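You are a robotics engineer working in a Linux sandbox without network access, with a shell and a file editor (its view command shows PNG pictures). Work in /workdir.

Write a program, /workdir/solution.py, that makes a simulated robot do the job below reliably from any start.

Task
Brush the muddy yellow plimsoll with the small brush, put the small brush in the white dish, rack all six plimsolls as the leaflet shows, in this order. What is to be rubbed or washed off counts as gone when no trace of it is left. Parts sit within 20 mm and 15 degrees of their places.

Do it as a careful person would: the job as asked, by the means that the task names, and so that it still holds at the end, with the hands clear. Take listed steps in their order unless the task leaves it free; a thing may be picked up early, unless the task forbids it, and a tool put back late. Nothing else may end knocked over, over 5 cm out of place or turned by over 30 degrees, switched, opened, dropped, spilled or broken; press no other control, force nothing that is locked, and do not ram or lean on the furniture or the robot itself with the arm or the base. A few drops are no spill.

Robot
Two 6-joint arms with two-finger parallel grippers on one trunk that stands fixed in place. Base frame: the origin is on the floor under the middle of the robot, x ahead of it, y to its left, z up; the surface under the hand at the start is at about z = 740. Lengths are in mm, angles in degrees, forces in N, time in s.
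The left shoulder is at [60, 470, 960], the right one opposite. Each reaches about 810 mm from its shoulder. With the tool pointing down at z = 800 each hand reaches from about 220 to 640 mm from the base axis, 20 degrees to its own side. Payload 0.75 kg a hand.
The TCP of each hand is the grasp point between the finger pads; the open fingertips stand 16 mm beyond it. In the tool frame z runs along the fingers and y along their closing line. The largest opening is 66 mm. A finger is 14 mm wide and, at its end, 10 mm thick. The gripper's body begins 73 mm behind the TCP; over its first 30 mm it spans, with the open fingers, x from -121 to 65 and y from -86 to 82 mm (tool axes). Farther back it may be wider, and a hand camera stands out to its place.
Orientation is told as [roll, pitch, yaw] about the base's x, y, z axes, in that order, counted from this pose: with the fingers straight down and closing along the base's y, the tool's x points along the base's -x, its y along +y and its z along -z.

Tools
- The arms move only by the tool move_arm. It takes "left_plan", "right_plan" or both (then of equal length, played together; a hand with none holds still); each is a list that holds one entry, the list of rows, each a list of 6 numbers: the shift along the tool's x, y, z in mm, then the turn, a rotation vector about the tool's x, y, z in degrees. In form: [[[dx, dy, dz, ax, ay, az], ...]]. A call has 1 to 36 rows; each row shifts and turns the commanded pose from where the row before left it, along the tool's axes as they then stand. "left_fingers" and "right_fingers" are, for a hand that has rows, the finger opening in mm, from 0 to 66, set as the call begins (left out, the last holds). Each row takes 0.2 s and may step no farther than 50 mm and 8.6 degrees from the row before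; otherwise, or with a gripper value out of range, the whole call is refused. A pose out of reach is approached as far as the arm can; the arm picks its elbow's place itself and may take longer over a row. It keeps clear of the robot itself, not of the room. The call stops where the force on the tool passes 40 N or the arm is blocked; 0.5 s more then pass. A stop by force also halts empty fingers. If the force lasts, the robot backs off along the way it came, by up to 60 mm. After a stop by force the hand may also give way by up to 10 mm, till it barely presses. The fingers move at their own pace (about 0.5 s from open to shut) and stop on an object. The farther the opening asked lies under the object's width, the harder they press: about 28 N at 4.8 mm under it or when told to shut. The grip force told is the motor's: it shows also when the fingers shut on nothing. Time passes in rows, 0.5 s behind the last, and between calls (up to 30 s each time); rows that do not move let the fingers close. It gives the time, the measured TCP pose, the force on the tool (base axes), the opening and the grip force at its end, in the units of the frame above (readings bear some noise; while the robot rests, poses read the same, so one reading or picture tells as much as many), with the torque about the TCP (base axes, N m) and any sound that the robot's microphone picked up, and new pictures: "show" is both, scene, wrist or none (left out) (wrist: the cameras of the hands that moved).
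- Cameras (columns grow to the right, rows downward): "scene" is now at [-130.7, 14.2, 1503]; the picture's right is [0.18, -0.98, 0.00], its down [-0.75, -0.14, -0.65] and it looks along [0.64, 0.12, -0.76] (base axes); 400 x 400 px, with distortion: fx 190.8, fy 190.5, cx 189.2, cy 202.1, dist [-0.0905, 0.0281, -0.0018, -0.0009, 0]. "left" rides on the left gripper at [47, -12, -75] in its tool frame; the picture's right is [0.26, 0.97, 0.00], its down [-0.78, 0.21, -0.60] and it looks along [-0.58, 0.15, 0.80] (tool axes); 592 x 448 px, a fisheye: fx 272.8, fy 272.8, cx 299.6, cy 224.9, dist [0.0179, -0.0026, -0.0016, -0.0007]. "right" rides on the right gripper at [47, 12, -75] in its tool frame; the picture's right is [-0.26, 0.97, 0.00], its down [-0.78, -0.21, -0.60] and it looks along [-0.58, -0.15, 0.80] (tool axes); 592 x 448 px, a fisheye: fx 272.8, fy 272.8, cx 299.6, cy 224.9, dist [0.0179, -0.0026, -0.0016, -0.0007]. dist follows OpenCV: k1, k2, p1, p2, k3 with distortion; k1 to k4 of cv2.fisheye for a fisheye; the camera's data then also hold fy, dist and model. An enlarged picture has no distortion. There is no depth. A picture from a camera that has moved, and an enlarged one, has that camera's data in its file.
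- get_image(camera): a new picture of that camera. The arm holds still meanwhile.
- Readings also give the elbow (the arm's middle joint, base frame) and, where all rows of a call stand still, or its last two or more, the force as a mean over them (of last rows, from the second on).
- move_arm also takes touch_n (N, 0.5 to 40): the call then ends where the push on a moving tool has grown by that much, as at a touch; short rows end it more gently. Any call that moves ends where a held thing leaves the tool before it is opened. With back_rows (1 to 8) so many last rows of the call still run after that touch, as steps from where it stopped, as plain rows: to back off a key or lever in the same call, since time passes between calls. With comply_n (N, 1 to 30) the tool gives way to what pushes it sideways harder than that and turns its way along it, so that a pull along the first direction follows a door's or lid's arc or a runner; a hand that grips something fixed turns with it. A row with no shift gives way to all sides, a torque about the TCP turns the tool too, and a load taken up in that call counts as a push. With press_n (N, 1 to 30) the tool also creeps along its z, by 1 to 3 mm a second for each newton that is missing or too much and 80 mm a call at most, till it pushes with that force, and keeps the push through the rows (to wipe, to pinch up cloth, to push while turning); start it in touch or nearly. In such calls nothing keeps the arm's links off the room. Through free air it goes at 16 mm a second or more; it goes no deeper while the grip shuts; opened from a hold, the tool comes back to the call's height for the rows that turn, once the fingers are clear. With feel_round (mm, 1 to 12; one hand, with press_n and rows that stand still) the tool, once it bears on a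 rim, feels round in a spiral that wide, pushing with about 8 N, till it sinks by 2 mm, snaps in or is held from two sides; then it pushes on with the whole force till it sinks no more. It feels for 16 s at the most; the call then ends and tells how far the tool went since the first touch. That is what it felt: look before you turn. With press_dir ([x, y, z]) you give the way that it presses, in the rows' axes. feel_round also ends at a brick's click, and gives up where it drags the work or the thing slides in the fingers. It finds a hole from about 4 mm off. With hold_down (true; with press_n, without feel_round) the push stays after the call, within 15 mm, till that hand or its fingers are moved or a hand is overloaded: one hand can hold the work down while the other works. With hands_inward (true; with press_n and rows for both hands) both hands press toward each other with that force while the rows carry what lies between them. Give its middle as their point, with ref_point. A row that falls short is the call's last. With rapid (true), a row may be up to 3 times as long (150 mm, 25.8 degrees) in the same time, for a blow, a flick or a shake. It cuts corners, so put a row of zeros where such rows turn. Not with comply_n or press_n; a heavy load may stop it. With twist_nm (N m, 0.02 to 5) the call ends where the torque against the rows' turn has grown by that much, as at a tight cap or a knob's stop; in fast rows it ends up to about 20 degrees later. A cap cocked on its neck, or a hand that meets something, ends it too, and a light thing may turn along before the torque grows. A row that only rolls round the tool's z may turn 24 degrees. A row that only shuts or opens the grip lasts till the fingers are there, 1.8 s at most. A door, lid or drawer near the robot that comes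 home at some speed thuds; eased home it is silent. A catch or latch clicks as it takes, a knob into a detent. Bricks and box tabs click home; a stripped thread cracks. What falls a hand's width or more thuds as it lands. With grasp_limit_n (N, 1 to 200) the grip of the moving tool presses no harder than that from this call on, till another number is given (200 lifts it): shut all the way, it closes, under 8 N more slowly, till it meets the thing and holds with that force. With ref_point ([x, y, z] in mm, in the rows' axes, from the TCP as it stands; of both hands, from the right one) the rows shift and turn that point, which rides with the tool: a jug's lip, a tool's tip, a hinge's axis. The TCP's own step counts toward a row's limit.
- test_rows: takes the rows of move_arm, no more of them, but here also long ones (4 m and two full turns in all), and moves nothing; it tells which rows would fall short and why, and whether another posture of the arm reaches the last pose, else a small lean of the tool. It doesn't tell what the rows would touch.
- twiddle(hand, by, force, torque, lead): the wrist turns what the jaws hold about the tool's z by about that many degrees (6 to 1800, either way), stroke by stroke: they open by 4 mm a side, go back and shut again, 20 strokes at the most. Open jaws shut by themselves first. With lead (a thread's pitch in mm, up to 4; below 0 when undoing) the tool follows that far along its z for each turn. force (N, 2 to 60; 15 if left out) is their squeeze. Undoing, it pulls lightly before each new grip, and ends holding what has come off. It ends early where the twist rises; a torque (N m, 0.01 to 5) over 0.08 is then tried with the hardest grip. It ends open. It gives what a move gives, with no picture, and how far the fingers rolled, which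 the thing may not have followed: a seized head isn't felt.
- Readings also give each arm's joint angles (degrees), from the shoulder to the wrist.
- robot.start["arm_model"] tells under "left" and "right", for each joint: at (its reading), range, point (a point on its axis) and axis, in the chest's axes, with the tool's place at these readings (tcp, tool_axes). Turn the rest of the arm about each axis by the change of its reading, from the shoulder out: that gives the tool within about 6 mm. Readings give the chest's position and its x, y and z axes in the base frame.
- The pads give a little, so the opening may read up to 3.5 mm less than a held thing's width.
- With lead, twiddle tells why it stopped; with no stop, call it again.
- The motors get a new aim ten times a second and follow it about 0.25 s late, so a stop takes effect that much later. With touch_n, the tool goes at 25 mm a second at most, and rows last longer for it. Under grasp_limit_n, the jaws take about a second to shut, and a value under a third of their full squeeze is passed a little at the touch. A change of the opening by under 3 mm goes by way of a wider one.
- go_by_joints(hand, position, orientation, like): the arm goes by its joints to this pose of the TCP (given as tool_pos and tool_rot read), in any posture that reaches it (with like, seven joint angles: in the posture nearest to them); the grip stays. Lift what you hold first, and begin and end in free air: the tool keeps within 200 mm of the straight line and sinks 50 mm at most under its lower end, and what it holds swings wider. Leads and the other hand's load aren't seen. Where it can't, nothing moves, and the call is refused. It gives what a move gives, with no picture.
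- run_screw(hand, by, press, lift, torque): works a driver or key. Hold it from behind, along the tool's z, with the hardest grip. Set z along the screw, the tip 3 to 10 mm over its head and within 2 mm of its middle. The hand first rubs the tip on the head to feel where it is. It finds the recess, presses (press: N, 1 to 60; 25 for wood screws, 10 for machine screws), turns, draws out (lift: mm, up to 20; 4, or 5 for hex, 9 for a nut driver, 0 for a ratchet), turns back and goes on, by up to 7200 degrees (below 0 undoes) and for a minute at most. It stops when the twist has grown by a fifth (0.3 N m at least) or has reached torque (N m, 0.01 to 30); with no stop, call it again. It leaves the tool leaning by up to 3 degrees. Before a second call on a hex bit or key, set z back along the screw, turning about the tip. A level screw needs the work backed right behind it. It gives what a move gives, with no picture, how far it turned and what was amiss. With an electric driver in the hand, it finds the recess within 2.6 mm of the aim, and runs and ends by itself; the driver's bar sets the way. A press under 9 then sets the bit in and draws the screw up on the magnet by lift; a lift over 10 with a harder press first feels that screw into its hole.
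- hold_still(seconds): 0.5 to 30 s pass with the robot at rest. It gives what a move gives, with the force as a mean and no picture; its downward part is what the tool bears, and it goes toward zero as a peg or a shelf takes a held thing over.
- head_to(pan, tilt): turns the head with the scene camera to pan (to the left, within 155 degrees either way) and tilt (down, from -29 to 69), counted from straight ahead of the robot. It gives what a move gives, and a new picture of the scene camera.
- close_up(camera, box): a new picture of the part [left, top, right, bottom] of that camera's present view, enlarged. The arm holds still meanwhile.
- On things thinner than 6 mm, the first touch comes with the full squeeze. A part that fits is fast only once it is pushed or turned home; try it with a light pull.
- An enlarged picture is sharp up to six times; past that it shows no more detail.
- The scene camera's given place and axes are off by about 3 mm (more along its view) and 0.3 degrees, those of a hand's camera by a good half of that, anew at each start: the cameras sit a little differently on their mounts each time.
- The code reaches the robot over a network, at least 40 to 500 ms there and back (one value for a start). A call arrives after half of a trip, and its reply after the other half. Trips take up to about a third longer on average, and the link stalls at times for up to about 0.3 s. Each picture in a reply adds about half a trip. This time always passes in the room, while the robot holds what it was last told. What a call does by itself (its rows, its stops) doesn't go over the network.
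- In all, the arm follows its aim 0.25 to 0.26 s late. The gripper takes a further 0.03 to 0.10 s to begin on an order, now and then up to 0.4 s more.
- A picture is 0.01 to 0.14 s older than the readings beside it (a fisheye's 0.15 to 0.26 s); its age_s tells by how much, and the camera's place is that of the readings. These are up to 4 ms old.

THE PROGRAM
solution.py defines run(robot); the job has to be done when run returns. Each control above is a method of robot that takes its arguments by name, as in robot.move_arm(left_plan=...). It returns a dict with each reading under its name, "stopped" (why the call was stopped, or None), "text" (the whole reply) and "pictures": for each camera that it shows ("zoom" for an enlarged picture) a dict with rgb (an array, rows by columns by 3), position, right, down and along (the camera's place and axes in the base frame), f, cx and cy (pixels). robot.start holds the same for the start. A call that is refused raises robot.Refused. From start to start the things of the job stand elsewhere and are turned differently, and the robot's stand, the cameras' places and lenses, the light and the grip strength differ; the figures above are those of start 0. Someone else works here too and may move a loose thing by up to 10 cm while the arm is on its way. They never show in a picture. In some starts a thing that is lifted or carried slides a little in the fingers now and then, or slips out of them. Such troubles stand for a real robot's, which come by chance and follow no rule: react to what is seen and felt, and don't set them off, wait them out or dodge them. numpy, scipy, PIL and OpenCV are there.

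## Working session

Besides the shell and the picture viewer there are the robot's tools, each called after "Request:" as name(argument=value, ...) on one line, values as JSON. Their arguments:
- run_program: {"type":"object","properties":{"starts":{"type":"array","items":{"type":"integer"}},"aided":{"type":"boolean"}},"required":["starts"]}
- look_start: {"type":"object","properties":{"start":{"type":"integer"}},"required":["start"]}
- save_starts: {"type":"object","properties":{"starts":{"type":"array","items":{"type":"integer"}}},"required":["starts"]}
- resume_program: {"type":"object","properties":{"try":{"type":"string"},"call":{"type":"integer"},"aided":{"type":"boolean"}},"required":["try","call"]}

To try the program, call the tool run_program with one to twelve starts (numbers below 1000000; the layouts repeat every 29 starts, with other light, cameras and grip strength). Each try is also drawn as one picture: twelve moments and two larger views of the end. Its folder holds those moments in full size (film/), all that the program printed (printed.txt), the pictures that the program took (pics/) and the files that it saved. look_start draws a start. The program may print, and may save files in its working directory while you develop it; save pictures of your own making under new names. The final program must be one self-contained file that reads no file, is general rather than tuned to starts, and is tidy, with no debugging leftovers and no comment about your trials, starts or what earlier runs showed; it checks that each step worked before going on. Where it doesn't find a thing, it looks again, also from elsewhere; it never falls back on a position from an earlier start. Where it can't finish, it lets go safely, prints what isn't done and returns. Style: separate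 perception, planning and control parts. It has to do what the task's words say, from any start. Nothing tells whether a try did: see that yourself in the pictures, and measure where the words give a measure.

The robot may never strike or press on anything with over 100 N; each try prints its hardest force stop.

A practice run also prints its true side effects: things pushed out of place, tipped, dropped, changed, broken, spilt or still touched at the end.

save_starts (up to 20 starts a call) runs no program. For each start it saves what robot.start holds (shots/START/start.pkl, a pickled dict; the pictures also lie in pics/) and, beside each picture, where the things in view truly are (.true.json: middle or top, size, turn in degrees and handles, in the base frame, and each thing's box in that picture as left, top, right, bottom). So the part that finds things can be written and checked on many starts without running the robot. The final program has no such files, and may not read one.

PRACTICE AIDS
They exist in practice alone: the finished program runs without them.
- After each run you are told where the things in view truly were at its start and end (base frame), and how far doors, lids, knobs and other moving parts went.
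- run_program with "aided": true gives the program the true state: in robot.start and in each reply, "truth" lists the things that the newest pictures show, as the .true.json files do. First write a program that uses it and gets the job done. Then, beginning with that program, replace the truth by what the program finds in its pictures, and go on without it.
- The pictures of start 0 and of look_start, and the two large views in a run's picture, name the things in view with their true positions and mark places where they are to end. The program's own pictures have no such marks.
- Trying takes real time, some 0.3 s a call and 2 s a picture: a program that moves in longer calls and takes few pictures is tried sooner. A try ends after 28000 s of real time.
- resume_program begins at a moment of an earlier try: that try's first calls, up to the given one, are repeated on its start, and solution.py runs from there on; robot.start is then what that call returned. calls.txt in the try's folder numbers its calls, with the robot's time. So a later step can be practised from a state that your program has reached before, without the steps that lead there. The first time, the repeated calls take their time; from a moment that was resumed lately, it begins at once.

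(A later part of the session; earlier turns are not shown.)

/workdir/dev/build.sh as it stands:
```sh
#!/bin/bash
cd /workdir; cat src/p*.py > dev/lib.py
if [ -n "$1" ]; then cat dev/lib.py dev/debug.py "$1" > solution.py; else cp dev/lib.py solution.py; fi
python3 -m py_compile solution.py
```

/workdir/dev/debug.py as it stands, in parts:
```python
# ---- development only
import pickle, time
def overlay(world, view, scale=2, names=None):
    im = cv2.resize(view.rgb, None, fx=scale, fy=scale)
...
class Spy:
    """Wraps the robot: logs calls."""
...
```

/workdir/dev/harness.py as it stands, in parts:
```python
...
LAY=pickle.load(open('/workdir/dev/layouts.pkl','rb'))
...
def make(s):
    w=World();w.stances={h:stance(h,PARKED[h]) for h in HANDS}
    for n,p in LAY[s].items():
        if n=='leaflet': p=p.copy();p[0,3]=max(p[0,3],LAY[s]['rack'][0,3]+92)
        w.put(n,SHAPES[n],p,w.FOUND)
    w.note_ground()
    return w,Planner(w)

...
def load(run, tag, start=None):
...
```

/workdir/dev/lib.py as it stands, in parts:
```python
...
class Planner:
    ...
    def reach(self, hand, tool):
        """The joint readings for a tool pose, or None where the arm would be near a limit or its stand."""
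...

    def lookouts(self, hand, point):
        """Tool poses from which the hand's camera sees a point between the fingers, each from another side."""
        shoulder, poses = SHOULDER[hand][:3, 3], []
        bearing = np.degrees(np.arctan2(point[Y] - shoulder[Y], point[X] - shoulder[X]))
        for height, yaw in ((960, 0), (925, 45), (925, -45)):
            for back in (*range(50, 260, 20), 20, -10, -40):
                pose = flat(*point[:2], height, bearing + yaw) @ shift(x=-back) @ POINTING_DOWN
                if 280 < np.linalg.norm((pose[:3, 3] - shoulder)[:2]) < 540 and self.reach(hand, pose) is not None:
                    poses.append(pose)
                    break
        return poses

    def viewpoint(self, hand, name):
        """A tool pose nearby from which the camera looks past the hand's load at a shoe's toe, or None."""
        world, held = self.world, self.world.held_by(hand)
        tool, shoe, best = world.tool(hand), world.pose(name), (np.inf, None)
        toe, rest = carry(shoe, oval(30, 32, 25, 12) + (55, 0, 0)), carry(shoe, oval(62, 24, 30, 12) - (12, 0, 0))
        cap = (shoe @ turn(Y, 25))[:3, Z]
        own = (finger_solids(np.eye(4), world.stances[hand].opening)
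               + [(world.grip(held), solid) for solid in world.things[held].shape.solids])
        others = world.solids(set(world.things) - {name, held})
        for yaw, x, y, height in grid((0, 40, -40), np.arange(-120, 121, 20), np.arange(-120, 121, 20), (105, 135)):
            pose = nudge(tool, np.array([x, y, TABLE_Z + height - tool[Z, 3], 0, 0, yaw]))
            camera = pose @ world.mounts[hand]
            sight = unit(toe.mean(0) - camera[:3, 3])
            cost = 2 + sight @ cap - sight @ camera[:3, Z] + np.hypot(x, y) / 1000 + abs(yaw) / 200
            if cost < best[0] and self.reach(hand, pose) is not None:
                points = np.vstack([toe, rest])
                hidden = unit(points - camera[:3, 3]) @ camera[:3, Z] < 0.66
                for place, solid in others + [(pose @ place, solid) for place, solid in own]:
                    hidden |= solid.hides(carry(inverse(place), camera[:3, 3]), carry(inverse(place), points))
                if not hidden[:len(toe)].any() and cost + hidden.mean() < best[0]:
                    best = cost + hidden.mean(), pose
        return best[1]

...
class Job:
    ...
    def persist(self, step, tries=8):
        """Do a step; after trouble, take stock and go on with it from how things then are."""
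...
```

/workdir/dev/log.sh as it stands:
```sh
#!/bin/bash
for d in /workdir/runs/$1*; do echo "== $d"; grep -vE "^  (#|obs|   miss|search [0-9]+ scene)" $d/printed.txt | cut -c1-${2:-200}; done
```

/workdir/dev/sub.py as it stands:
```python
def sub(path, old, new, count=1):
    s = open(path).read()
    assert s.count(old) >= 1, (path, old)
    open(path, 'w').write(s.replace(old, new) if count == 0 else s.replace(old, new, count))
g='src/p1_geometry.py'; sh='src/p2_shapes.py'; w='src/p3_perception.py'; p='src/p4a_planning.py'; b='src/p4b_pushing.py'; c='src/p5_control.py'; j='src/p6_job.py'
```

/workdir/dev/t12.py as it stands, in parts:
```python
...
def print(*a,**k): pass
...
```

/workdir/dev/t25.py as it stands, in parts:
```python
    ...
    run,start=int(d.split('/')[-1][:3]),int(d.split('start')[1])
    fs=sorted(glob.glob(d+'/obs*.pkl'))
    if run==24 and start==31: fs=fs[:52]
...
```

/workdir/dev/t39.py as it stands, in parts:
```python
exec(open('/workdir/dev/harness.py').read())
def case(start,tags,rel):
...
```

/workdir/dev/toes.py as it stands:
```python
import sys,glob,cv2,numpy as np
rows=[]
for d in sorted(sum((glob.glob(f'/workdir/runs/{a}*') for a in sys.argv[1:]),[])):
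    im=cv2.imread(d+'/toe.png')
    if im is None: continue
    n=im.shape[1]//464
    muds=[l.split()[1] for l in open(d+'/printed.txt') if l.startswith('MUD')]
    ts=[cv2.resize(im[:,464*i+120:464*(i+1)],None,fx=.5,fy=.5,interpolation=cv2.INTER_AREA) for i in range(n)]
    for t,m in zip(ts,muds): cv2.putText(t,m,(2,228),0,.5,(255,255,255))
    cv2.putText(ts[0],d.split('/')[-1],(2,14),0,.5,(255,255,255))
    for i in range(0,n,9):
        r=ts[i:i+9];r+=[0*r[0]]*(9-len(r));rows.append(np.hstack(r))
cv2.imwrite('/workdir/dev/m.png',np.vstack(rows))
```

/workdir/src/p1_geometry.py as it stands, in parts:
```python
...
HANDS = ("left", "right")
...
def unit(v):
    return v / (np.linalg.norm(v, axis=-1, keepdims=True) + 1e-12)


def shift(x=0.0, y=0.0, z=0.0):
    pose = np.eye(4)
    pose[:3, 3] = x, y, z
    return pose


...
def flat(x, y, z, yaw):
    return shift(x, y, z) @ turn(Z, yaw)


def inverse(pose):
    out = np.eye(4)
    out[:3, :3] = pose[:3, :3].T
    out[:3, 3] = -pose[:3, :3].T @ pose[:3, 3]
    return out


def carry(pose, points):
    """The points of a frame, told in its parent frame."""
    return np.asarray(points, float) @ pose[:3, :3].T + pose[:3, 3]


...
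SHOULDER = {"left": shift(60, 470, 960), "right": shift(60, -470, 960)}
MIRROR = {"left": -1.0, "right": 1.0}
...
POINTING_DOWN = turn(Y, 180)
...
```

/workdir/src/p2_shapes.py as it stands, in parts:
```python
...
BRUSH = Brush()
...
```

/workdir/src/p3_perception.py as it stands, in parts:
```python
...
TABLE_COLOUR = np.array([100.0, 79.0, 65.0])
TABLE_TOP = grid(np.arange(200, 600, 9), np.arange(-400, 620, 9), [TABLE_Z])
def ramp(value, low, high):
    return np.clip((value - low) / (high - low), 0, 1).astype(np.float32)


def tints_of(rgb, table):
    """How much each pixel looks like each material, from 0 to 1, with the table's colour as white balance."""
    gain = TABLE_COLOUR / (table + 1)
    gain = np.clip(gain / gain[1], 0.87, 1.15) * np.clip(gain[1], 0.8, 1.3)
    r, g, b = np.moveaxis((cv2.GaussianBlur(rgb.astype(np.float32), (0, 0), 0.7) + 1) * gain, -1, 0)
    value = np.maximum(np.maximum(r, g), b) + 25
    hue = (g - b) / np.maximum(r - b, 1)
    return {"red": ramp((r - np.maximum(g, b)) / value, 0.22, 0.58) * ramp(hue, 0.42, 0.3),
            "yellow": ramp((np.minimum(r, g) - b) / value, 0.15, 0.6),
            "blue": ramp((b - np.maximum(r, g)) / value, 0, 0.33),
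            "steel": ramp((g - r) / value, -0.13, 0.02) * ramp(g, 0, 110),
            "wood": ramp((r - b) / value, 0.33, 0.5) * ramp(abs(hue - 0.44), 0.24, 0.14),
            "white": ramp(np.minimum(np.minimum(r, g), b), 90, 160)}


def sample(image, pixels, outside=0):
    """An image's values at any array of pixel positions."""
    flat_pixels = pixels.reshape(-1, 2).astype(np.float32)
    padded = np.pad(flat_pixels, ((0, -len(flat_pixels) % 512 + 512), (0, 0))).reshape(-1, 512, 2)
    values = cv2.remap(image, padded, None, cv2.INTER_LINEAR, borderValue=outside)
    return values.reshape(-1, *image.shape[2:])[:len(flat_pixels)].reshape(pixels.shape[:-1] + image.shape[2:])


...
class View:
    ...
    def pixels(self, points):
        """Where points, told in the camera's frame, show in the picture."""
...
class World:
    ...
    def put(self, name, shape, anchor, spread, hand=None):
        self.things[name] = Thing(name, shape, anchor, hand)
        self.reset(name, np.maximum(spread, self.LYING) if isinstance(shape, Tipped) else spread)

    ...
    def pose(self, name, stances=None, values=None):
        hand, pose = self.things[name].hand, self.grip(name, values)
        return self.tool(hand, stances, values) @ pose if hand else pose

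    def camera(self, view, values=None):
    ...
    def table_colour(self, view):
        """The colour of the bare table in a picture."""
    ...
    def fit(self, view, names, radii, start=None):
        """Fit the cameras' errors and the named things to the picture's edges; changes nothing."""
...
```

```bash
cd /workdir; export OMP_NUM_THREADS=1; cat > dev/t40.py <<'E'
exec(open('/workdir/dev/harness.py').read())
old=tints_of
def variant(add,lo,hi):
    def f(rgb,table):
        t=old(rgb,table)
        gain = TABLE_COLOUR / (table + 1)
        gain = np.clip(gain / gain[1], 0.87, 1.15) * np.clip(gain[1], 0.8, 1.3)
        r, g, b = np.moveaxis((cv2.GaussianBlur(rgb.astype(np.float32), (0, 0), 0.7) + 1) * gain, -1, 0)
        hue = (g - b) / np.maximum(r - b, 1)
        t['wood']=ramp((r-b)/(r+add),lo,hi)*ramp(abs(hue - 0.44), 0.24, 0.14);return t
    return f
V=[variant(25,.33,.5),variant(12,.36,.53),variant(6,.39,.55),variant(12,.35,.5)]
for d in sorted(glob.glob('/workdir/runs/024*')+glob.glob('/workdir/runs/025*')+glob.glob('/workdir/runs/030*')):
    run,start=int(d.split('/')[-1][:3]),int(d.split('start')[1]);res=[];fp=[]
    tags=sorted(glob.glob(d+'/obs*.pkl'))[8:60:3]
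    for t in tags:
        try: w,v=load(run,t.split('/')[-1][:-4],start)
        except Exception as e: continue
        if start==37 and 'rack' in w.things: w.put('brush',BRUSH,w.pose('rack')@inverse(LAY[8]['rack'])@LAY[8]['brush'],w.FOUND)
        if 'brush' not in w.things: continue
        tc=w.table_colour(v);r=[];f=[]
        cam=w.camera(v);pts=TABLE_TOP[(TABLE_TOP-cam[:3,3])@cam[:3,2]>0];pts=pts[np.linalg.norm(pts-w.pose('brush')[:3,3],axis=1)>130]
        for fn in V:
            v.tints=fn(v.rgb,tc);fit=w.fit(v,['brush'],(7,5,4));r.append(fit.counts['brush']);f.append((sample(v.tints['wood'],v.pixels(carry(inverse(cam),pts)))>.3).mean())
        if r[0][1]>25: res.append([a/max(b,1) for a,b in r]);fp.append(f)
    if res: print(run,start,len(res),(np.mean(res,0)*100).round(),(np.min(res,0)*100).round(),(np.mean(fp,0)*1000).round(1))
E
python3 dev/t40.py
```

```text
24 30 10 [85. 84. 82. 82.] [67. 63. 59. 63.] [12.4 13.2 13.3 14.1]
24 31 6 [89. 90. 88. 91.] [64. 70. 69. 79.] [60.  62.4 61.5 64.5]
24 38 8 [96. 95. 94. 95.] [92. 90. 90. 90.] [48.  50.3 51.1 51.6]
25 29 2 [83. 83. 81. 81.] [72. 72. 72. 72.] [ 6.7  8.6  8.4 10.6]
25 35 2 [36. 36. 36. 36.] [0. 0. 0. 0.] [2.  2.2 2.2 2.7]
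25 36 3 [75. 72. 68. 70.] [63. 61. 59. 58.] [4.  5.8 5.6 7.4]
25 39 1 [72. 72. 72. 72.] [72. 72. 72. 72.] [0. 0. 0. 0.]
25 42 2 [87. 87. 86. 87.] [74. 74. 74. 74.] [5.8 6.7 6.9 7.6]
25 45 2 [86. 81. 73. 80.] [72. 70. 63. 70.] [13.4 15.5 15.8 17.1]
25 46 2 [75. 78. 80. 81.] [65. 71. 74. 77.] [3.9 4.  4.3 5.1]
25 47 4 [91. 91. 89. 90.] [69. 69. 69. 69.] [5.7 6.8 6.9 7.5]
30 32 1 [88. 96. 96. 96.] [88. 96. 96. 96.] [14.7 16.1 15.8 18.2]
30 37 6 [79. 84. 83. 89.] [65. 76. 70. 79.] [ 8.2  9.6 10.3 11.5]
```

```bash
cd /workdir; export OMP_NUM_THREADS=1; python3 - <<'E'
exec(open('dev/sub.py').read())
sub(w,'ramp((r - b) / value, 0.33, 0.5)','ramp((r - b) / (value - 9), 0.345, 0.5)')
E
cat > dev/e3.py <<'E'
def run(robot):
    job = Job(Spy(robot))
    job.persist(job.take_stock, 1) and job.persist(partial(job.make_room, "brush"), 3)
    print('\n' * 1500)
E
./dev/build.sh dev/e3.py
```

```text
(no output)
```

Request:
run_program(starts=[32,37], aided=true)

```text
start 32: the program ran to its end; ended at 37 s after 15 calls; force stops 0; side effects: none; picture: runs/031_start32/film.png
truly, at the start (base frame, mm): small brush middle [483.0, 56.0, 756.0], turned 13.0 degrees; muddy yellow plimsoll middle [305.0, 187.0, 763.0], turned -178.0 degrees; dish top [535.0, -214.0, 744.0], turned -93.0 degrees; left red plimsoll middle [300.0, -115.0, 763.0], turned 8.0 degrees; right red plimsoll middle [299.0, 451.0, 763.0], turned 165.0 degrees; right yellow plimsoll middle [277.0, 281.0, 763.0], turned -171.0 degrees; left blue plimsoll middle [307.0, 31.0, 763.0], turned -170.0 degrees; right blue plimsoll middle [319.0, 598.0, 763.0], turned 12.0 degrees; white dish middle [535.0, -214.0, 748.0], turned -93.0 degrees; plimsoll leaflet middle [737.0, 177.0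, 873.0], turned -88.0 degrees
truly, at the end (base frame, mm): small brush middle [483.0, 56.0, 756.0], turned 13.0 degrees; muddy yellow plimsoll middle [305.0, 187.0, 763.0], turned -178.0 degrees; dish top [535.0, -214.0, 744.0], turned -93.0 degrees; left red plimsoll middle [300.0, -115.0, 763.0], turned 8.0 degrees; right red plimsoll middle [299.0, 451.0, 763.0], turned 165.0 degrees; right yellow plimsoll middle [277.0, 281.0, 763.0], turned -171.0 degrees; left blue plimsoll middle [307.0, 31.0, 763.0], turned -170.0 degrees; right blue plimsoll middle [319.0, 598.0, 763.0], turned 12.0 degrees
) [0.6s]
  search 12 scene brush none [0.2s]
  search 13 scene brush (481,59,-0 y13 t0) [0.9s]
  obs 1 scene dish:94/94 lrp:55/55
  obs 2 scene rack:68/74 rrp:97/103 ryp:72/76 rbp:87/98
  obs 3 scene rack:11/11 dish:26/26 lrp:95/95 lbp:68/72
  obs 4 scene rack:94/99 lyp:96/106 ryp:97/103 lbp:45/48 brush:9/11
  obs 5 scene rack:17/19 rrp:89/95 rbp:89/98
  obs 6 scene rack:60/62 lrp:44/44 lyp:67/69 lbp:98/107 brush:19/20
  obs 7 scene rack:178/190 lyp:97/107 ryp:100/104 lbp:22/22
  obs 8 scene rack:120/125 lrp:20/20 lyp:45/45 lbp:72/72 brush:32/36
  #14 t35 left rows 11 pos [338.0, 442.2, 959.2] F [-0.6, -0.2, 2.5] w 65.9 g 0.0 
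     miss [-1.   1.4 -0.8] q [  6. -11. 122.  -0.  69.   0.] run [ 40.6  13.3  11.6  -0.1 -24.8  34.5] lag [ 0.3  -0.02 -0.11  0.03 -0.29  0.08]
  #15 t36 left rows 1 pos [337.9, 442.2, 959.1] F [0.2, 0.1, 2.3] w 65.9 g 0.0 
  obs 9 left rack:76/82 leaflet:12/15 rrp:108/108 lyp:64/71 ryp:63/69 rbp:86/92
trouble: the left camera's pictures don't match the head's

start 37: the program ran to its end; ended at 426 s after 101 calls; force stops 0; side effects: none; picture: runs/031_start37/film.png
truly, at the start (base frame, mm): small brush middle [554.0, -137.0, 756.0], turned 9.0 degrees; muddy yellow plimsoll middle [422.0, 4.0, 763.0], turned -165.0 degrees; dish top [622.0, -379.0, 744.0], turned -108.0 degrees; left red plimsoll middle [385.0, -263.0, 763.0], turned 15.0 degrees; right red plimsoll middle [400.0, 260.0, 763.0], turned 165.0 degrees; right yellow plimsoll middle [414.0, 119.0, 763.0], turned 178.0 degrees; left blue plimsoll middle [402.0, -139.0, 763.0], turned 170.0 degrees; right blue plimsoll middle [427.0, 431.0, 763.0], turned -5.0 degrees; white dish middle [622.0, -379.0, 748.0], turned -108.0 degrees
truly, at the end (base frame, mm): small brush middle [607.0, -190.0, 756.0], turned 84.0 degrees; muddy yellow plimsoll middle [422.0, 4.0, 763.0], turned -165.0 degrees; dish top [622.0, -379.0, 744.0], turned -108.0 degrees; left red plimsoll middle [385.0, -263.0, 763.0], turned 15.0 degrees; right red plimsoll middle [400.0, 260.0, 763.0], turned 165.0 degrees; right yellow plimsoll middle [414.0, 119.0, 763.0], turned 178.0 degrees; left blue plimsoll middle [404.0, -352.0, 763.0], turned 180.0 degrees; right blue plimsoll middle [427.0, 431.0, 763.0], turned -5.0 degrees; white dish middle [622.0, -379.0, 748.0], turned -108.0 degrees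; plimsoll leaflet middle [823.0, 99.0, 873.0], turned -96.0 degrees
2.  43.  18.  73. 104.] run [ 0.2 -1.3  2.8  0.  -1.5  0.3] lag [ 0.15 -2.49  0.07 -0.15 -0.11  0.44]
  #97 t415 right rows 10 pos [610.1, -249.7, 847.2] F [3.1, 1.5, -4.7] w 56.9 g 0.1 
     miss [-0.2 -0.  -1. ] q [ 16.  57.  39.  18.  82. 106.] run [-0.  -5.  -3.6 -0.6  8.4  2.3] lag [ 0.08 -2.41 -1.05  0.04  0.42  0.58]
  #98 t417 right rows 4 pos [610.4, -249.7, 848.8] F [6.2, 1.4, -5.0] w 65.7 g 0.1 
  #99 t418 right rows 1 pos [610.5, -249.6, 849.3] F [7.1, 2.1, -3.7] w 65.7 g 0.0 
  search 19 right brush none [1.8s]
  #100 t424 right rows 20 pos [540.4, -229.5, 958.4] F [12.8, 5.7, 0.0] w 65.7 g 0.0 
     miss [-1.2 -1.6 -3.6] q [25. 43. 44.  3. 96.  1.] run [   9.5  -14.2    3.6  -14.4   14.8 -105. ] lag [ 0.25 -2.13 -0.79 -0.15  0.66  0.33]
  #101 t425 right rows 1 pos [540.3, -229.5, 958.7] F [12.7, 5.4, -0.2] w 65.7 g 0.1 
  obs 39 right rack:21/23 leaflet:13/18 dish:74/74 lyp:35/41 lbp:26/30
  search 20 right brush (602,-187,0 y85 t0) [2.4s]
PUSHED to (602,-187,0 y85 t0)
```

```bash
cd /workdir; export OMP_NUM_THREADS=1; dev/log.sh 031_start37 170; python3 - <<'E'
exec(open('dev/sub.py').read())
s=open(p).read()
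i=s.index('    def lookouts('); k=s.index('    def viewpoint(')
s=s[:i]+'''    def lookouts(self, hand, point):
        """Tool poses from which the hand's camera sees a point between the fingers, each from another side."""
        shoulder, poses = SHOULDER[hand][:2, 3], []
        towards = point[:2] - shoulder
        spot = shoulder + unit(towards) * np.clip(np.linalg.norm(towards), 350, 650)
        for height, yaw in ((960, 0), (925, 45), (925, -45)):
            facing = flat(*spot, height, np.degrees(np.arctan2(towards[Y], towards[X])) + yaw)
            line = [facing @ shift(x=-back) @ POINTING_DOWN for back in range(50, 300, 20)]
            poses += [pose for pose in line
                      if np.linalg.norm(pose[:2, 3] - shoulder) < 530 and self.reach(hand, pose) is not None][:1]
        return poses

'''+s[k:]
open(p,'w').write(s)
E
sed -i "s/    print('\\\\n' \* 1500)/    print('.\\\\n' * 1500)/" dev/e3.py; cat dev/e3.py; ./dev/build.sh dev/e3.py
python3 - <<'E'
exec(open('/workdir/dev/harness.py').read())
w,pl=make(3)
for h in HANDS:
    print(h,[len(pl.lookouts(h,np.array([x,y*-MIRROR[h],740]))) for x in (200,300,450,600,750) for y in (-200,0,200,450,700)])
E
```

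```text
== /workdir/runs/031_start37
  search 14 right brush (549,-133,0 y-172 t0) [1.2s]
STOCK rack(578,54,-0 y0 t0) leaflet(734,111,0 y-6 t0) dish(618,-375,-0 y162 t0) lrp(382,-260,0 y15 t0) rrp(395,262,0 y165 t0) lyp(418,7,0 y-165 t0) ryp(409,121,0 y178 t0)
PUSH right open 20 [ 562.9 -162.8  777. ] -> [ 562.7 -129.8  777. ] axis [-0.   0.3 -1. ] from (549,-133,0 y-172 t0) expect (549,-103,0 y-172 t0) [7s]
NEAR obs15 lbp least 0.62 False (398,-136,-0 y170 t0) [0.7s]
  search 15 right lbp (391,-74,-0 y153 t0) [1.8s]
trouble: not where it was: the left blue plimsoll
STOCK rack(578,54,-0 y0 t0) leaflet(733,111,0 y-5 t0) dish(618,-375,-0 y162 t0) lrp(382,-260,0 y15 t0) rrp(394,262,0 y165 t0) lyp(418,7,0 y-165 t0) ryp(409,122,0 y178 t0)
PUSH right open 57 [ 510.9 -115.3  790.1] -> [ 520.1 -137.5  790.1] axis [ 0.5  0.  -0.9] from (549,-133,0 y-171 t0) expect (557,-138,0 y-163 t0) [14s]
NEAR obs27 lbp least 0.62 True (405,-349,62 y175 t12) [0.7s]
PLACED lbp [-1.  -0.7 -1.5 -0.3 -0.3 -0.1]
PUSH right open 57 [ 515.4 -163.4  771.4] -> [ 515.3 -130.4  771.4] axis [ 0.3  0.  -1. ] from (549,-133,0 y-171 t0) expect (549,-107,0 y-172 t0) [21s]
NEAR obs31 brush least 0.84 False (549,-134,-0 y-172 t0) [0.6s]
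  search 16 right brush (548,-107,-0 y-175 t0) [2.1s]
PUSHED to (548,-107,-0 y-175 t0)
PUSH right open 57 [506.  -81.2 775.5] -> [ 506.3 -165.2  775.5] axis [-0.   0.3 -1. ] from (548,-107,0 y-175 t0) expect (564,-174,0 y-143 t0) [15s]
NEAR obs33 brush least 0.80 False (548,-106,-0 y-175 t0) [0.7s]
NEAR obs34 brush least 0.84 False (548,-106,-0 y-175 t0) [0.6s]
  search 17 right brush (568,-166,-0 y48 t0) [2.6s]
PUSHED to (568,-166,-0 y48 t0)
PUSH right open 57 [ 516.  -132.   771.9] -> [ 516.3 -180.   771.9] axis [ 0.2 -0.3 -0.9] from (568,-166,0 y48 t0) expect (581,-180,0 y60 t0) [14s]
  search 18 right brush (579,-185,-0 y61 t0) [2.3s]
PUSHED to (579,-185,-0 y61 t0)
PUSH right open 57 [ 563.5 -226.7  775.5] -> [ 608.  -244.9  775.5] axis [-0.   0.3 -1. ] from (579,-185,0 y61 t0) expect (598,-188,0 y89 t0) [26s]
  search 19 right brush none [1.8s]
  search 20 right brush (602,-187,0 y85 t0) [2.4s]
PUSHED to (602,-187,0 y85 t0)

















































































































































































































































































































































































































































































































































































































































































































































































































































































































































































































































































































































































































































































































































































































































































































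











































def run(robot):
    job = Job(Spy(robot))
    job.persist(job.take_stock, 1) and job.persist(partial(job.make_room, "brush"), 3)
    print('.\n' * 1500)
left [3, 3, 3, 3, 3, 3, 3, 3, 3, 3, 3, 3, 3, 3, 3, 3, 3, 3, 3, 3, 3, 3, 3, 3, 3]
right [3, 3, 3, 3, 3, 3, 3, 3, 3, 3, 3, 3, 3, 3, 3, 3, 3, 3, 3, 3, 3, 3, 3, 3, 3]
```

```bash
cd /workdir; python3 - <<'E'
s=open('dev/debug.py').read()
s=s.replace("import pickle, time\n","""import pickle, time, builtins
_logfile = []
def print(*a):
    if not _logfile: _logfile.append(open('log.txt', 'w'))
    builtins.print(*a, file=_logfile[0], flush=True)
    if str(a[0]).startswith(('The job', 'Not done')): builtins.print(*a)
""",1)
open('dev/debug.py','w').write(s)
E
cat > dev/log.sh <<'E'
#!/bin/bash
for d in /workdir/runs/$1*; do echo "== $d"; f=$d/log.txt; [ -f $f ] || f=$d/printed.txt; grep -vE "^  (#|obs|   miss|search [0-9]+ scene)|^\.?$|^STOCK" $f | cut -c1-${2:-200}; done
E
sed -i '$d' dev/e3.py; grep -n "printed.txt" dev/slips.py dev/toes.py; ./dev/build.sh dev/e0.py
```

```text
dev/slips.py:4:    for l in open(d+'/printed.txt'):
dev/toes.py:7:    muds=[l.split()[1] for l in open(d+'/printed.txt') if l.startswith('MUD')]
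```

Request:
run_program(starts=[32,66,49,53,54,57], aided=true)

```text
start 32: the program ran to its end; ended at 823 s after 208 calls; force stops 8, the hardest at 54 N; side effects: none; picture: runs/032_start32/film.png
truly, at the start (base frame, mm): small brush middle [483.0, 56.0, 756.0], turned 13.0 degrees; muddy yellow plimsoll middle [305.0, 187.0, 763.0], turned -178.0 degrees; dish top [535.0, -214.0, 744.0], turned -93.0 degrees; left red plimsoll middle [300.0, -115.0, 763.0], turned 8.0 degrees; right red plimsoll middle [299.0, 451.0, 763.0], turned 165.0 degrees; right yellow plimsoll middle [277.0, 281.0, 763.0], turned -171.0 degrees; left blue plimsoll middle [307.0, 31.0, 763.0], turned -170.0 degrees; right blue plimsoll middle [319.0, 598.0, 763.0], turned 12.0 degrees; white dish middle [535.0, -214.0, 748.0], turned -93.0 degrees; plimsoll leaflet middle [737.0, 177.0, 873.0], turned -88.0 degrees
truly, at the end (base frame, mm): small brush middle [508.0, 2.0, 756.0], turned 56.0 degrees; muddy yellow plimsoll middle [305.0, 187.0, 763.0], turned -178.0 degrees; dish top [535.0, -214.0, 744.0], turned -93.0 degrees; left red plimsoll middle [300.0, -115.0, 763.0], turned 8.0 degrees; right red plimsoll middle [299.0, 451.0, 763.0], turned 165.0 degrees; right yellow plimsoll middle [277.0, 281.0, 763.0], turned -171.0 degrees; left blue plimsoll middle [297.0, -192.0, 763.0], turned 0.0 degrees; right blue plimsoll middle [319.0, 598.0, 763.0], turned 12.0 degrees
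Not done: brush the muddy plimsoll; put the brush in the dish; rack the red plimsolls; rack the yellow plimsolls; rack the blue plimsolls; see that all is in its place

start 66: the program ran to its end; ended at 1270 s after 425 calls; force stops 2, the hardest at 43 N; side effects: none; picture: runs/032_start66/film.png
truly, at the start (base frame, mm): small brush middle [554.0, -137.0, 756.0], turned 9.0 degrees; muddy yellow plimsoll middle [422.0, 4.0, 763.0], turned -165.0 degrees; dish top [622.0, -379.0, 744.0], turned -108.0 degrees; left red plimsoll middle [385.0, -263.0, 763.0], turned 15.0 degrees; right red plimsoll middle [400.0, 260.0, 763.0], turned 165.0 degrees; right yellow plimsoll middle [414.0, 119.0, 763.0], turned 178.0 degrees; left blue plimsoll middle [402.0, -139.0, 763.0], turned 170.0 degrees; right blue plimsoll middle [427.0, 431.0, 763.0], turned -5.0 degrees; white dish middle [622.0, -379.0, 748.0], turned -108.0 degrees
truly, at the end (base frame, mm): small brush middle [617.0, -376.0, 760.0], turned -18.0 degrees; muddy yellow plimsoll middle [583.0, 86.0, 825.0], turned 0.0 degrees; dish top [622.0, -379.0, 744.0], turned -108.0 degrees; left red plimsoll middle [584.0, 252.0, 825.0], turned -1.0 degrees; right red plimsoll middle [589.0, 180.0, 825.0], turned -1.0 degrees; right yellow plimsoll middle [583.0, 16.0, 825.0], turned 2.0 degrees; left blue plimsoll middle [583.0, -78.0, 825.0], turned 0.0 degrees; right blue plimsoll middle [584.0, -152.0, 825.0], turned 1.0 degrees
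The job is done.

start 49: the program ran to its end; ended at 771 s after 318 calls; force stops 1, the hardest at 46 N; side effects: none; picture: runs/032_start49/film.png
truly, at the start (base frame, mm): small brush middle [603.0, -96.0, 756.0], turned -4.0 degrees; muddy yellow plimsoll middle [334.0, 157.0, 763.0], turned 175.0 degrees; dish top [553.0, -259.0, 744.0], turned -103.0 degrees; left red plimsoll middle [341.0, -159.0, 763.0], turned -26.0 degrees; right red plimsoll middle [357.0, 366.0, 763.0], turned -176.0 degrees; right yellow plimsoll middle [366.0, 262.0, 763.0], turned -178.0 degrees; left blue plimsoll middle [378.0, 55.0, 763.0], turned 160.0 degrees; right blue plimsoll middle [365.0, 545.0, 763.0], turned 26.0 degrees; white dish middle [553.0, -259.0, 748.0], turned -103.0 degrees
truly, at the end (base frame, mm): small brush middle [553.0, -258.0, 760.0], turned -14.0 degrees; muddy yellow plimsoll middle [532.0, 237.0, 825.0], turned 0.0 degrees; dish top [553.0, -259.0, 744.0], turned -103.0 degrees; left red plimsoll middle [534.0, 401.0, 825.0], turned -1.0 degrees; right red plimsoll middle [534.0, 327.0, 825.0], turned 0.0 degrees; right yellow plimsoll middle [536.0, 162.0, 825.0], turned 0.0 degrees; left blue plimsoll middle [536.0, 71.0, 825.0], turned -1.0 degrees; right blue plimsoll middle [535.0, -2.0, 825.0], turned 0.0 degrees
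The job is done.

start 53: the program ran to its end; ended at 578 s after 220 calls; force stops 0; side effects: none; picture: runs/032_start53/film.png
truly, at the start (base frame, mm): small brush middle [555.0, -108.0, 756.0], turned -15.0 degrees; muddy yellow plimsoll middle [369.0, 109.0, 763.0], turned -180.0 degrees; dish top [622.0, -227.0, 744.0], turned -104.0 degrees; left red plimsoll middle [373.0, -75.0, 763.0], turned 0.0 degrees; right red plimsoll middle [350.0, 382.0, 763.0], turned -160.0 degrees; right yellow plimsoll middle [364.0, 227.0, 763.0], turned -168.0 degrees; left blue plimsoll middle [352.0, 21.0, 763.0], turned -169.0 degrees; right blue plimsoll middle [377.0, 525.0, 763.0], turned -27.0 degrees; white dish middle [622.0, -227.0, 748.0], turned -104.0 degrees; plimsoll leaflet middle [707.0, 238.0, 873.0], turned -82.0 degrees
truly, at the end (base frame, mm): small brush middle [603.0, -223.0, 760.0], turned -12.0 degrees; muddy yellow plimsoll middle [533.0, 238.0, 825.0], turned 0.0 degrees; dish top [622.0, -227.0, 744.0], turned -104.0 degrees; left red plimsoll middle [533.0, 402.0, 825.0], turned -1.0 degrees; right red plimsoll middle [535.0, 331.0, 825.0], turned 0.0 degrees; right yellow plimsoll middle [535.0, 165.0, 825.0], turned 0.0 degrees; left blue plimsoll middle [533.0, 73.0, 825.0], turned 0.0 degrees; right blue plimsoll middle [535.0, -3.0, 825.0], turned 0.0 degrees
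The job is done.

start 54: the program ran to its end; ended at 710 s after 289 calls; force stops 1, the hardest at 48 N; side effects: none; picture: runs/032_start54/film.png
truly, at the start (base frame, mm): small brush middle [496.0, -136.0, 756.0], turned -15.0 degrees; muddy yellow plimsoll middle [320.0, 102.0, 763.0], turned 158.0 degrees; dish top [492.0, -280.0, 744.0], turned -72.0 degrees; left red plimsoll middle [312.0, -162.0, 763.0], turned -12.0 degrees; right red plimsoll middle [284.0, 325.0, 763.0], turned -161.0 degrees; right yellow plimsoll middle [286.0, 210.0, 763.0], turned -174.0 degrees; left blue plimsoll middle [327.0, -4.0, 763.0], turned 172.0 degrees; right blue plimsoll middle [322.0, 467.0, 763.0], turned 16.0 degrees; white dish middle [492.0, -280.0, 748.0], turned -72.0 degrees; plimsoll leaflet middle [672.0, 50.0, 873.0], turned -89.0 degrees
truly, at the end (base frame, mm): small brush middle [493.0, -282.0, 760.0], turned -164.0 degrees; muddy yellow plimsoll middle [482.0, 189.0, 825.0], turned 0.0 degrees; dish top [492.0, -280.0, 744.0], turned -72.0 degrees; left red plimsoll middle [483.0, 351.0, 825.0], turned 0.0 degrees; right red plimsoll middle [486.0, 280.0, 825.0], turned 0.0 degrees; right yellow plimsoll middle [485.0, 115.0, 825.0], turned 1.0 degrees; left blue plimsoll middle [485.0, 23.0, 825.0], turned 0.0 degrees; right blue plimsoll middle [483.0, -51.0, 825.0], turned 0.0 degrees
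The job is done.

start 57: the program ran to its end; ended at 727 s after 257 calls; force stops 0; side effects: none; picture: runs/032_start57/film.png
truly, at the start (base frame, mm): small brush middle [529.0, -108.0, 756.0], turned 1.0 degrees; muddy yellow plimsoll middle [337.0, 113.0, 763.0], turned 175.0 degrees; dish top [549.0, -263.0, 744.0], turned -95.0 degrees; left red plimsoll middle [348.0, -116.0, 763.0], turned 23.0 degrees; right red plimsoll middle [335.0, 423.0, 763.0], turned -178.0 degrees; right yellow plimsoll middle [335.0, 209.0, 763.0], turned -175.0 degrees; left blue plimsoll middle [372.0, 18.0, 763.0], turned -173.0 degrees; right blue plimsoll middle [478.0, 502.0, 763.0], turned 0.0 degrees; plimsoll leaflet middle [677.0, 226.0, 873.0], turned -88.0 degrees
truly, at the end (base frame, mm): small brush middle [546.0, -264.0, 760.0], turned -6.0 degrees; muddy yellow plimsoll middle [536.0, 236.0, 825.0], turned 0.0 degrees; dish top [549.0, -263.0, 744.0], turned -95.0 degrees; left red plimsoll middle [534.0, 401.0, 825.0], turned 0.0 degrees; right red plimsoll middle [535.0, 328.0, 825.0], turned 0.0 degrees; right yellow plimsoll middle [533.0, 164.0, 825.0], turned 0.0 degrees; left blue plimsoll middle [533.0, 71.0, 825.0], turned 1.0 degrees; right blue plimsoll middle [534.0, -2.0, 825.0], turned -1.0 degrees
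The job is done.
```

```bash
cd /workdir; cat dev/log.sh; wc -l src/*.py; dev/log.sh 032_start32 200 | head -150
```

```text
#!/bin/bash
for d in /workdir/runs/$1*; do echo "== $d"; f=$d/log.txt; [ -f $f ] || f=$d/printed.txt; grep -vE "^  (#|obs|   miss|search [0-9]+ scene)|^\.?$|^STOCK" $f | cut -c1-${2:-200}; done
   223 src/p1_geometry.py
   265 src/p2_shapes.py
   501 src/p3_perception.py
   431 src/p4a_planning.py
   277 src/p4b_pushing.py
   426 src/p5_control.py
   211 src/p6_job.py
  2334 total
== /workdir/runs/032_start32
MUD 2.93 lyp scene at (306,189,-0 y-178 t0)
MUD 1.38 ryp scene at (278,283,0 y-171 t0)
PUSH left open 20 [466.   95.1 777. ] -> [466.3  14.1 777. ] axis [ 0.  -0.3 -1. ] from (484,59,0 y13 t0) expect (492,-11,0 y18 t0) [13s]
PLACED lbp [-0.7  1.4 -1.  -0.1 -0.2  0.2]
PUSH left open 57 [416.1  86.9 771.4] -> [416.2  41.9 771.4] axis [ 0.3  0.  -1. ] from (484,59,0 y13 t0) expect (490,37,0 y38 t0) [12s]
  search 14 left brush none [2.2s]
  search 15 left brush (489,38,-0 y36 t0) [2.1s]
PUSHED to (489,38,-0 y36 t0)
PUSH left open 57 [416.8  57.3 771.9] -> [416.9  24.3 771.9] axis [ 0.2 -0.3 -0.9] from (489,38,0 y36 t0) expect (494,30,0 y49 t0) [15s]
  search 16 left brush none [1.8s]
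  search 17 left brush (494,27,-0 y48 t0) [2.2s]
PUSHED to (494,27,-0 y48 t0)
PUSH left open 20 [468.  59. 777.] -> [468.1  14.  777. ] axis [ 0.  -0.3 -1. ] from (494,27,0 y48 t0) expect (510,8,0 y54 t0) [15s]
trouble: the left arm stopped: stopped in row 7 (left hand): the force on the tool passed its limit at 40 N (the readings are from after the stop); the commanded pose is now the measured one
PUSH left open 20 [468.5  50.1 777. ] -> [468.6  17.1 777. ] axis [ 0.  -0.3 -1. ] from (501,18,0 y47 t0) expect (509,8,0 y52 t0) [15s]
  search 18 left brush (508,4,-0 y57 t0) [2.1s]
PUSHED to (508,4,-0 y57 t0)
PUSH right open 57 [452.  -54.4 771.6] -> [490.9 -70.4 771.6] axis [ 0.2  0.3 -0.9] from (508,4,0 y57 t0) expect (526,-1,0 y83 t0) [19s]
trouble: the right arm stopped: stopped in row 9 (right hand): the force on the tool passed its limit at 40 N (the readings are from after the stop); the commanded pose is now the measured one
PUSH right open 57 [422.4 -25.5 777.9] -> [483.4 -50.6 777.9] axis [-0.   0.5 -0.9] from (508,5,0 y56 t0) expect (534,2,0 y93 t0) [18s]
trouble: the right arm stopped: stopped in row 12 (right hand): the force on the tool passed its limit at 46 N (the readings are from after the stop); the commanded pose is now the measured one
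PUSH right open 57 [454.6 -51.3 773.1] -> [499.  -69.5 773.1] axis [ 0.2  0.3 -0.9] from (508,5,0 y56 t0) expect (528,-0,0 y83 t0) [17s]
trouble: the right arm stopped: stopped in row 13 (right hand): the force on the tool passed its limit at 48 N (the readings are from after the stop); the commanded pose is now the measured one
PUSH right open 57 [448.7 -51.5 771.6] -> [493.1 -69.7 771.6] axis [ 0.2  0.3 -0.9] from (509,5,0 y56 t0) expect (528,-0,0 y83 t0) [19s]
trouble: the right arm stopped: stopped in row 10 (right hand): the force on the tool passed its limit at 42 N (the readings are from after the stop); the commanded pose is now the measured one
PUSH right open 20 [452.5 -33.5 768.5] -> [496.9 -51.8 768.5] axis [ 0.2  0.3 -0.9] from (508,5,0 y56 t0) expect (527,-0,0 y84 t0) [20s]
trouble: the right arm stopped: stopped in row 8 (right hand): the force on the tool passed its limit at 51 N (the readings are from after the stop); the commanded pose is now the measured one
PUSH right open 20 [450.8 -33.4 766.6] -> [492.4 -50.5 766.6] axis [-0.   0.3 -1. ] from (509,5,0 y56 t0) expect (529,-1,0 y83 t0) [20s]
trouble: the right arm stopped: stopped in row 10 (right hand): the force on the tool passed its limit at 54 N (the readings are from after the stop); the commanded pose is now the measured one
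PUSH right open 57 [446.6 -51.4 771.4] -> [476.6 -51.3 771.4] axis [-0.   0.3 -1. ] from (508,5,0 y56 t0) expect (517,2,0 y67 t0) [19s]
trouble: the right arm stopped: stopped in row 12 (right hand): the force on the tool passed its limit at 51 N (the readings are from after the stop); the commanded pose is now the measured one
Not done: brush the muddy plimsoll; put the brush in the dish; rack the red plimsolls; rack the yellow plimsolls; rack the blue plimsolls; see that all is in its place
CPU 381.431377211
```

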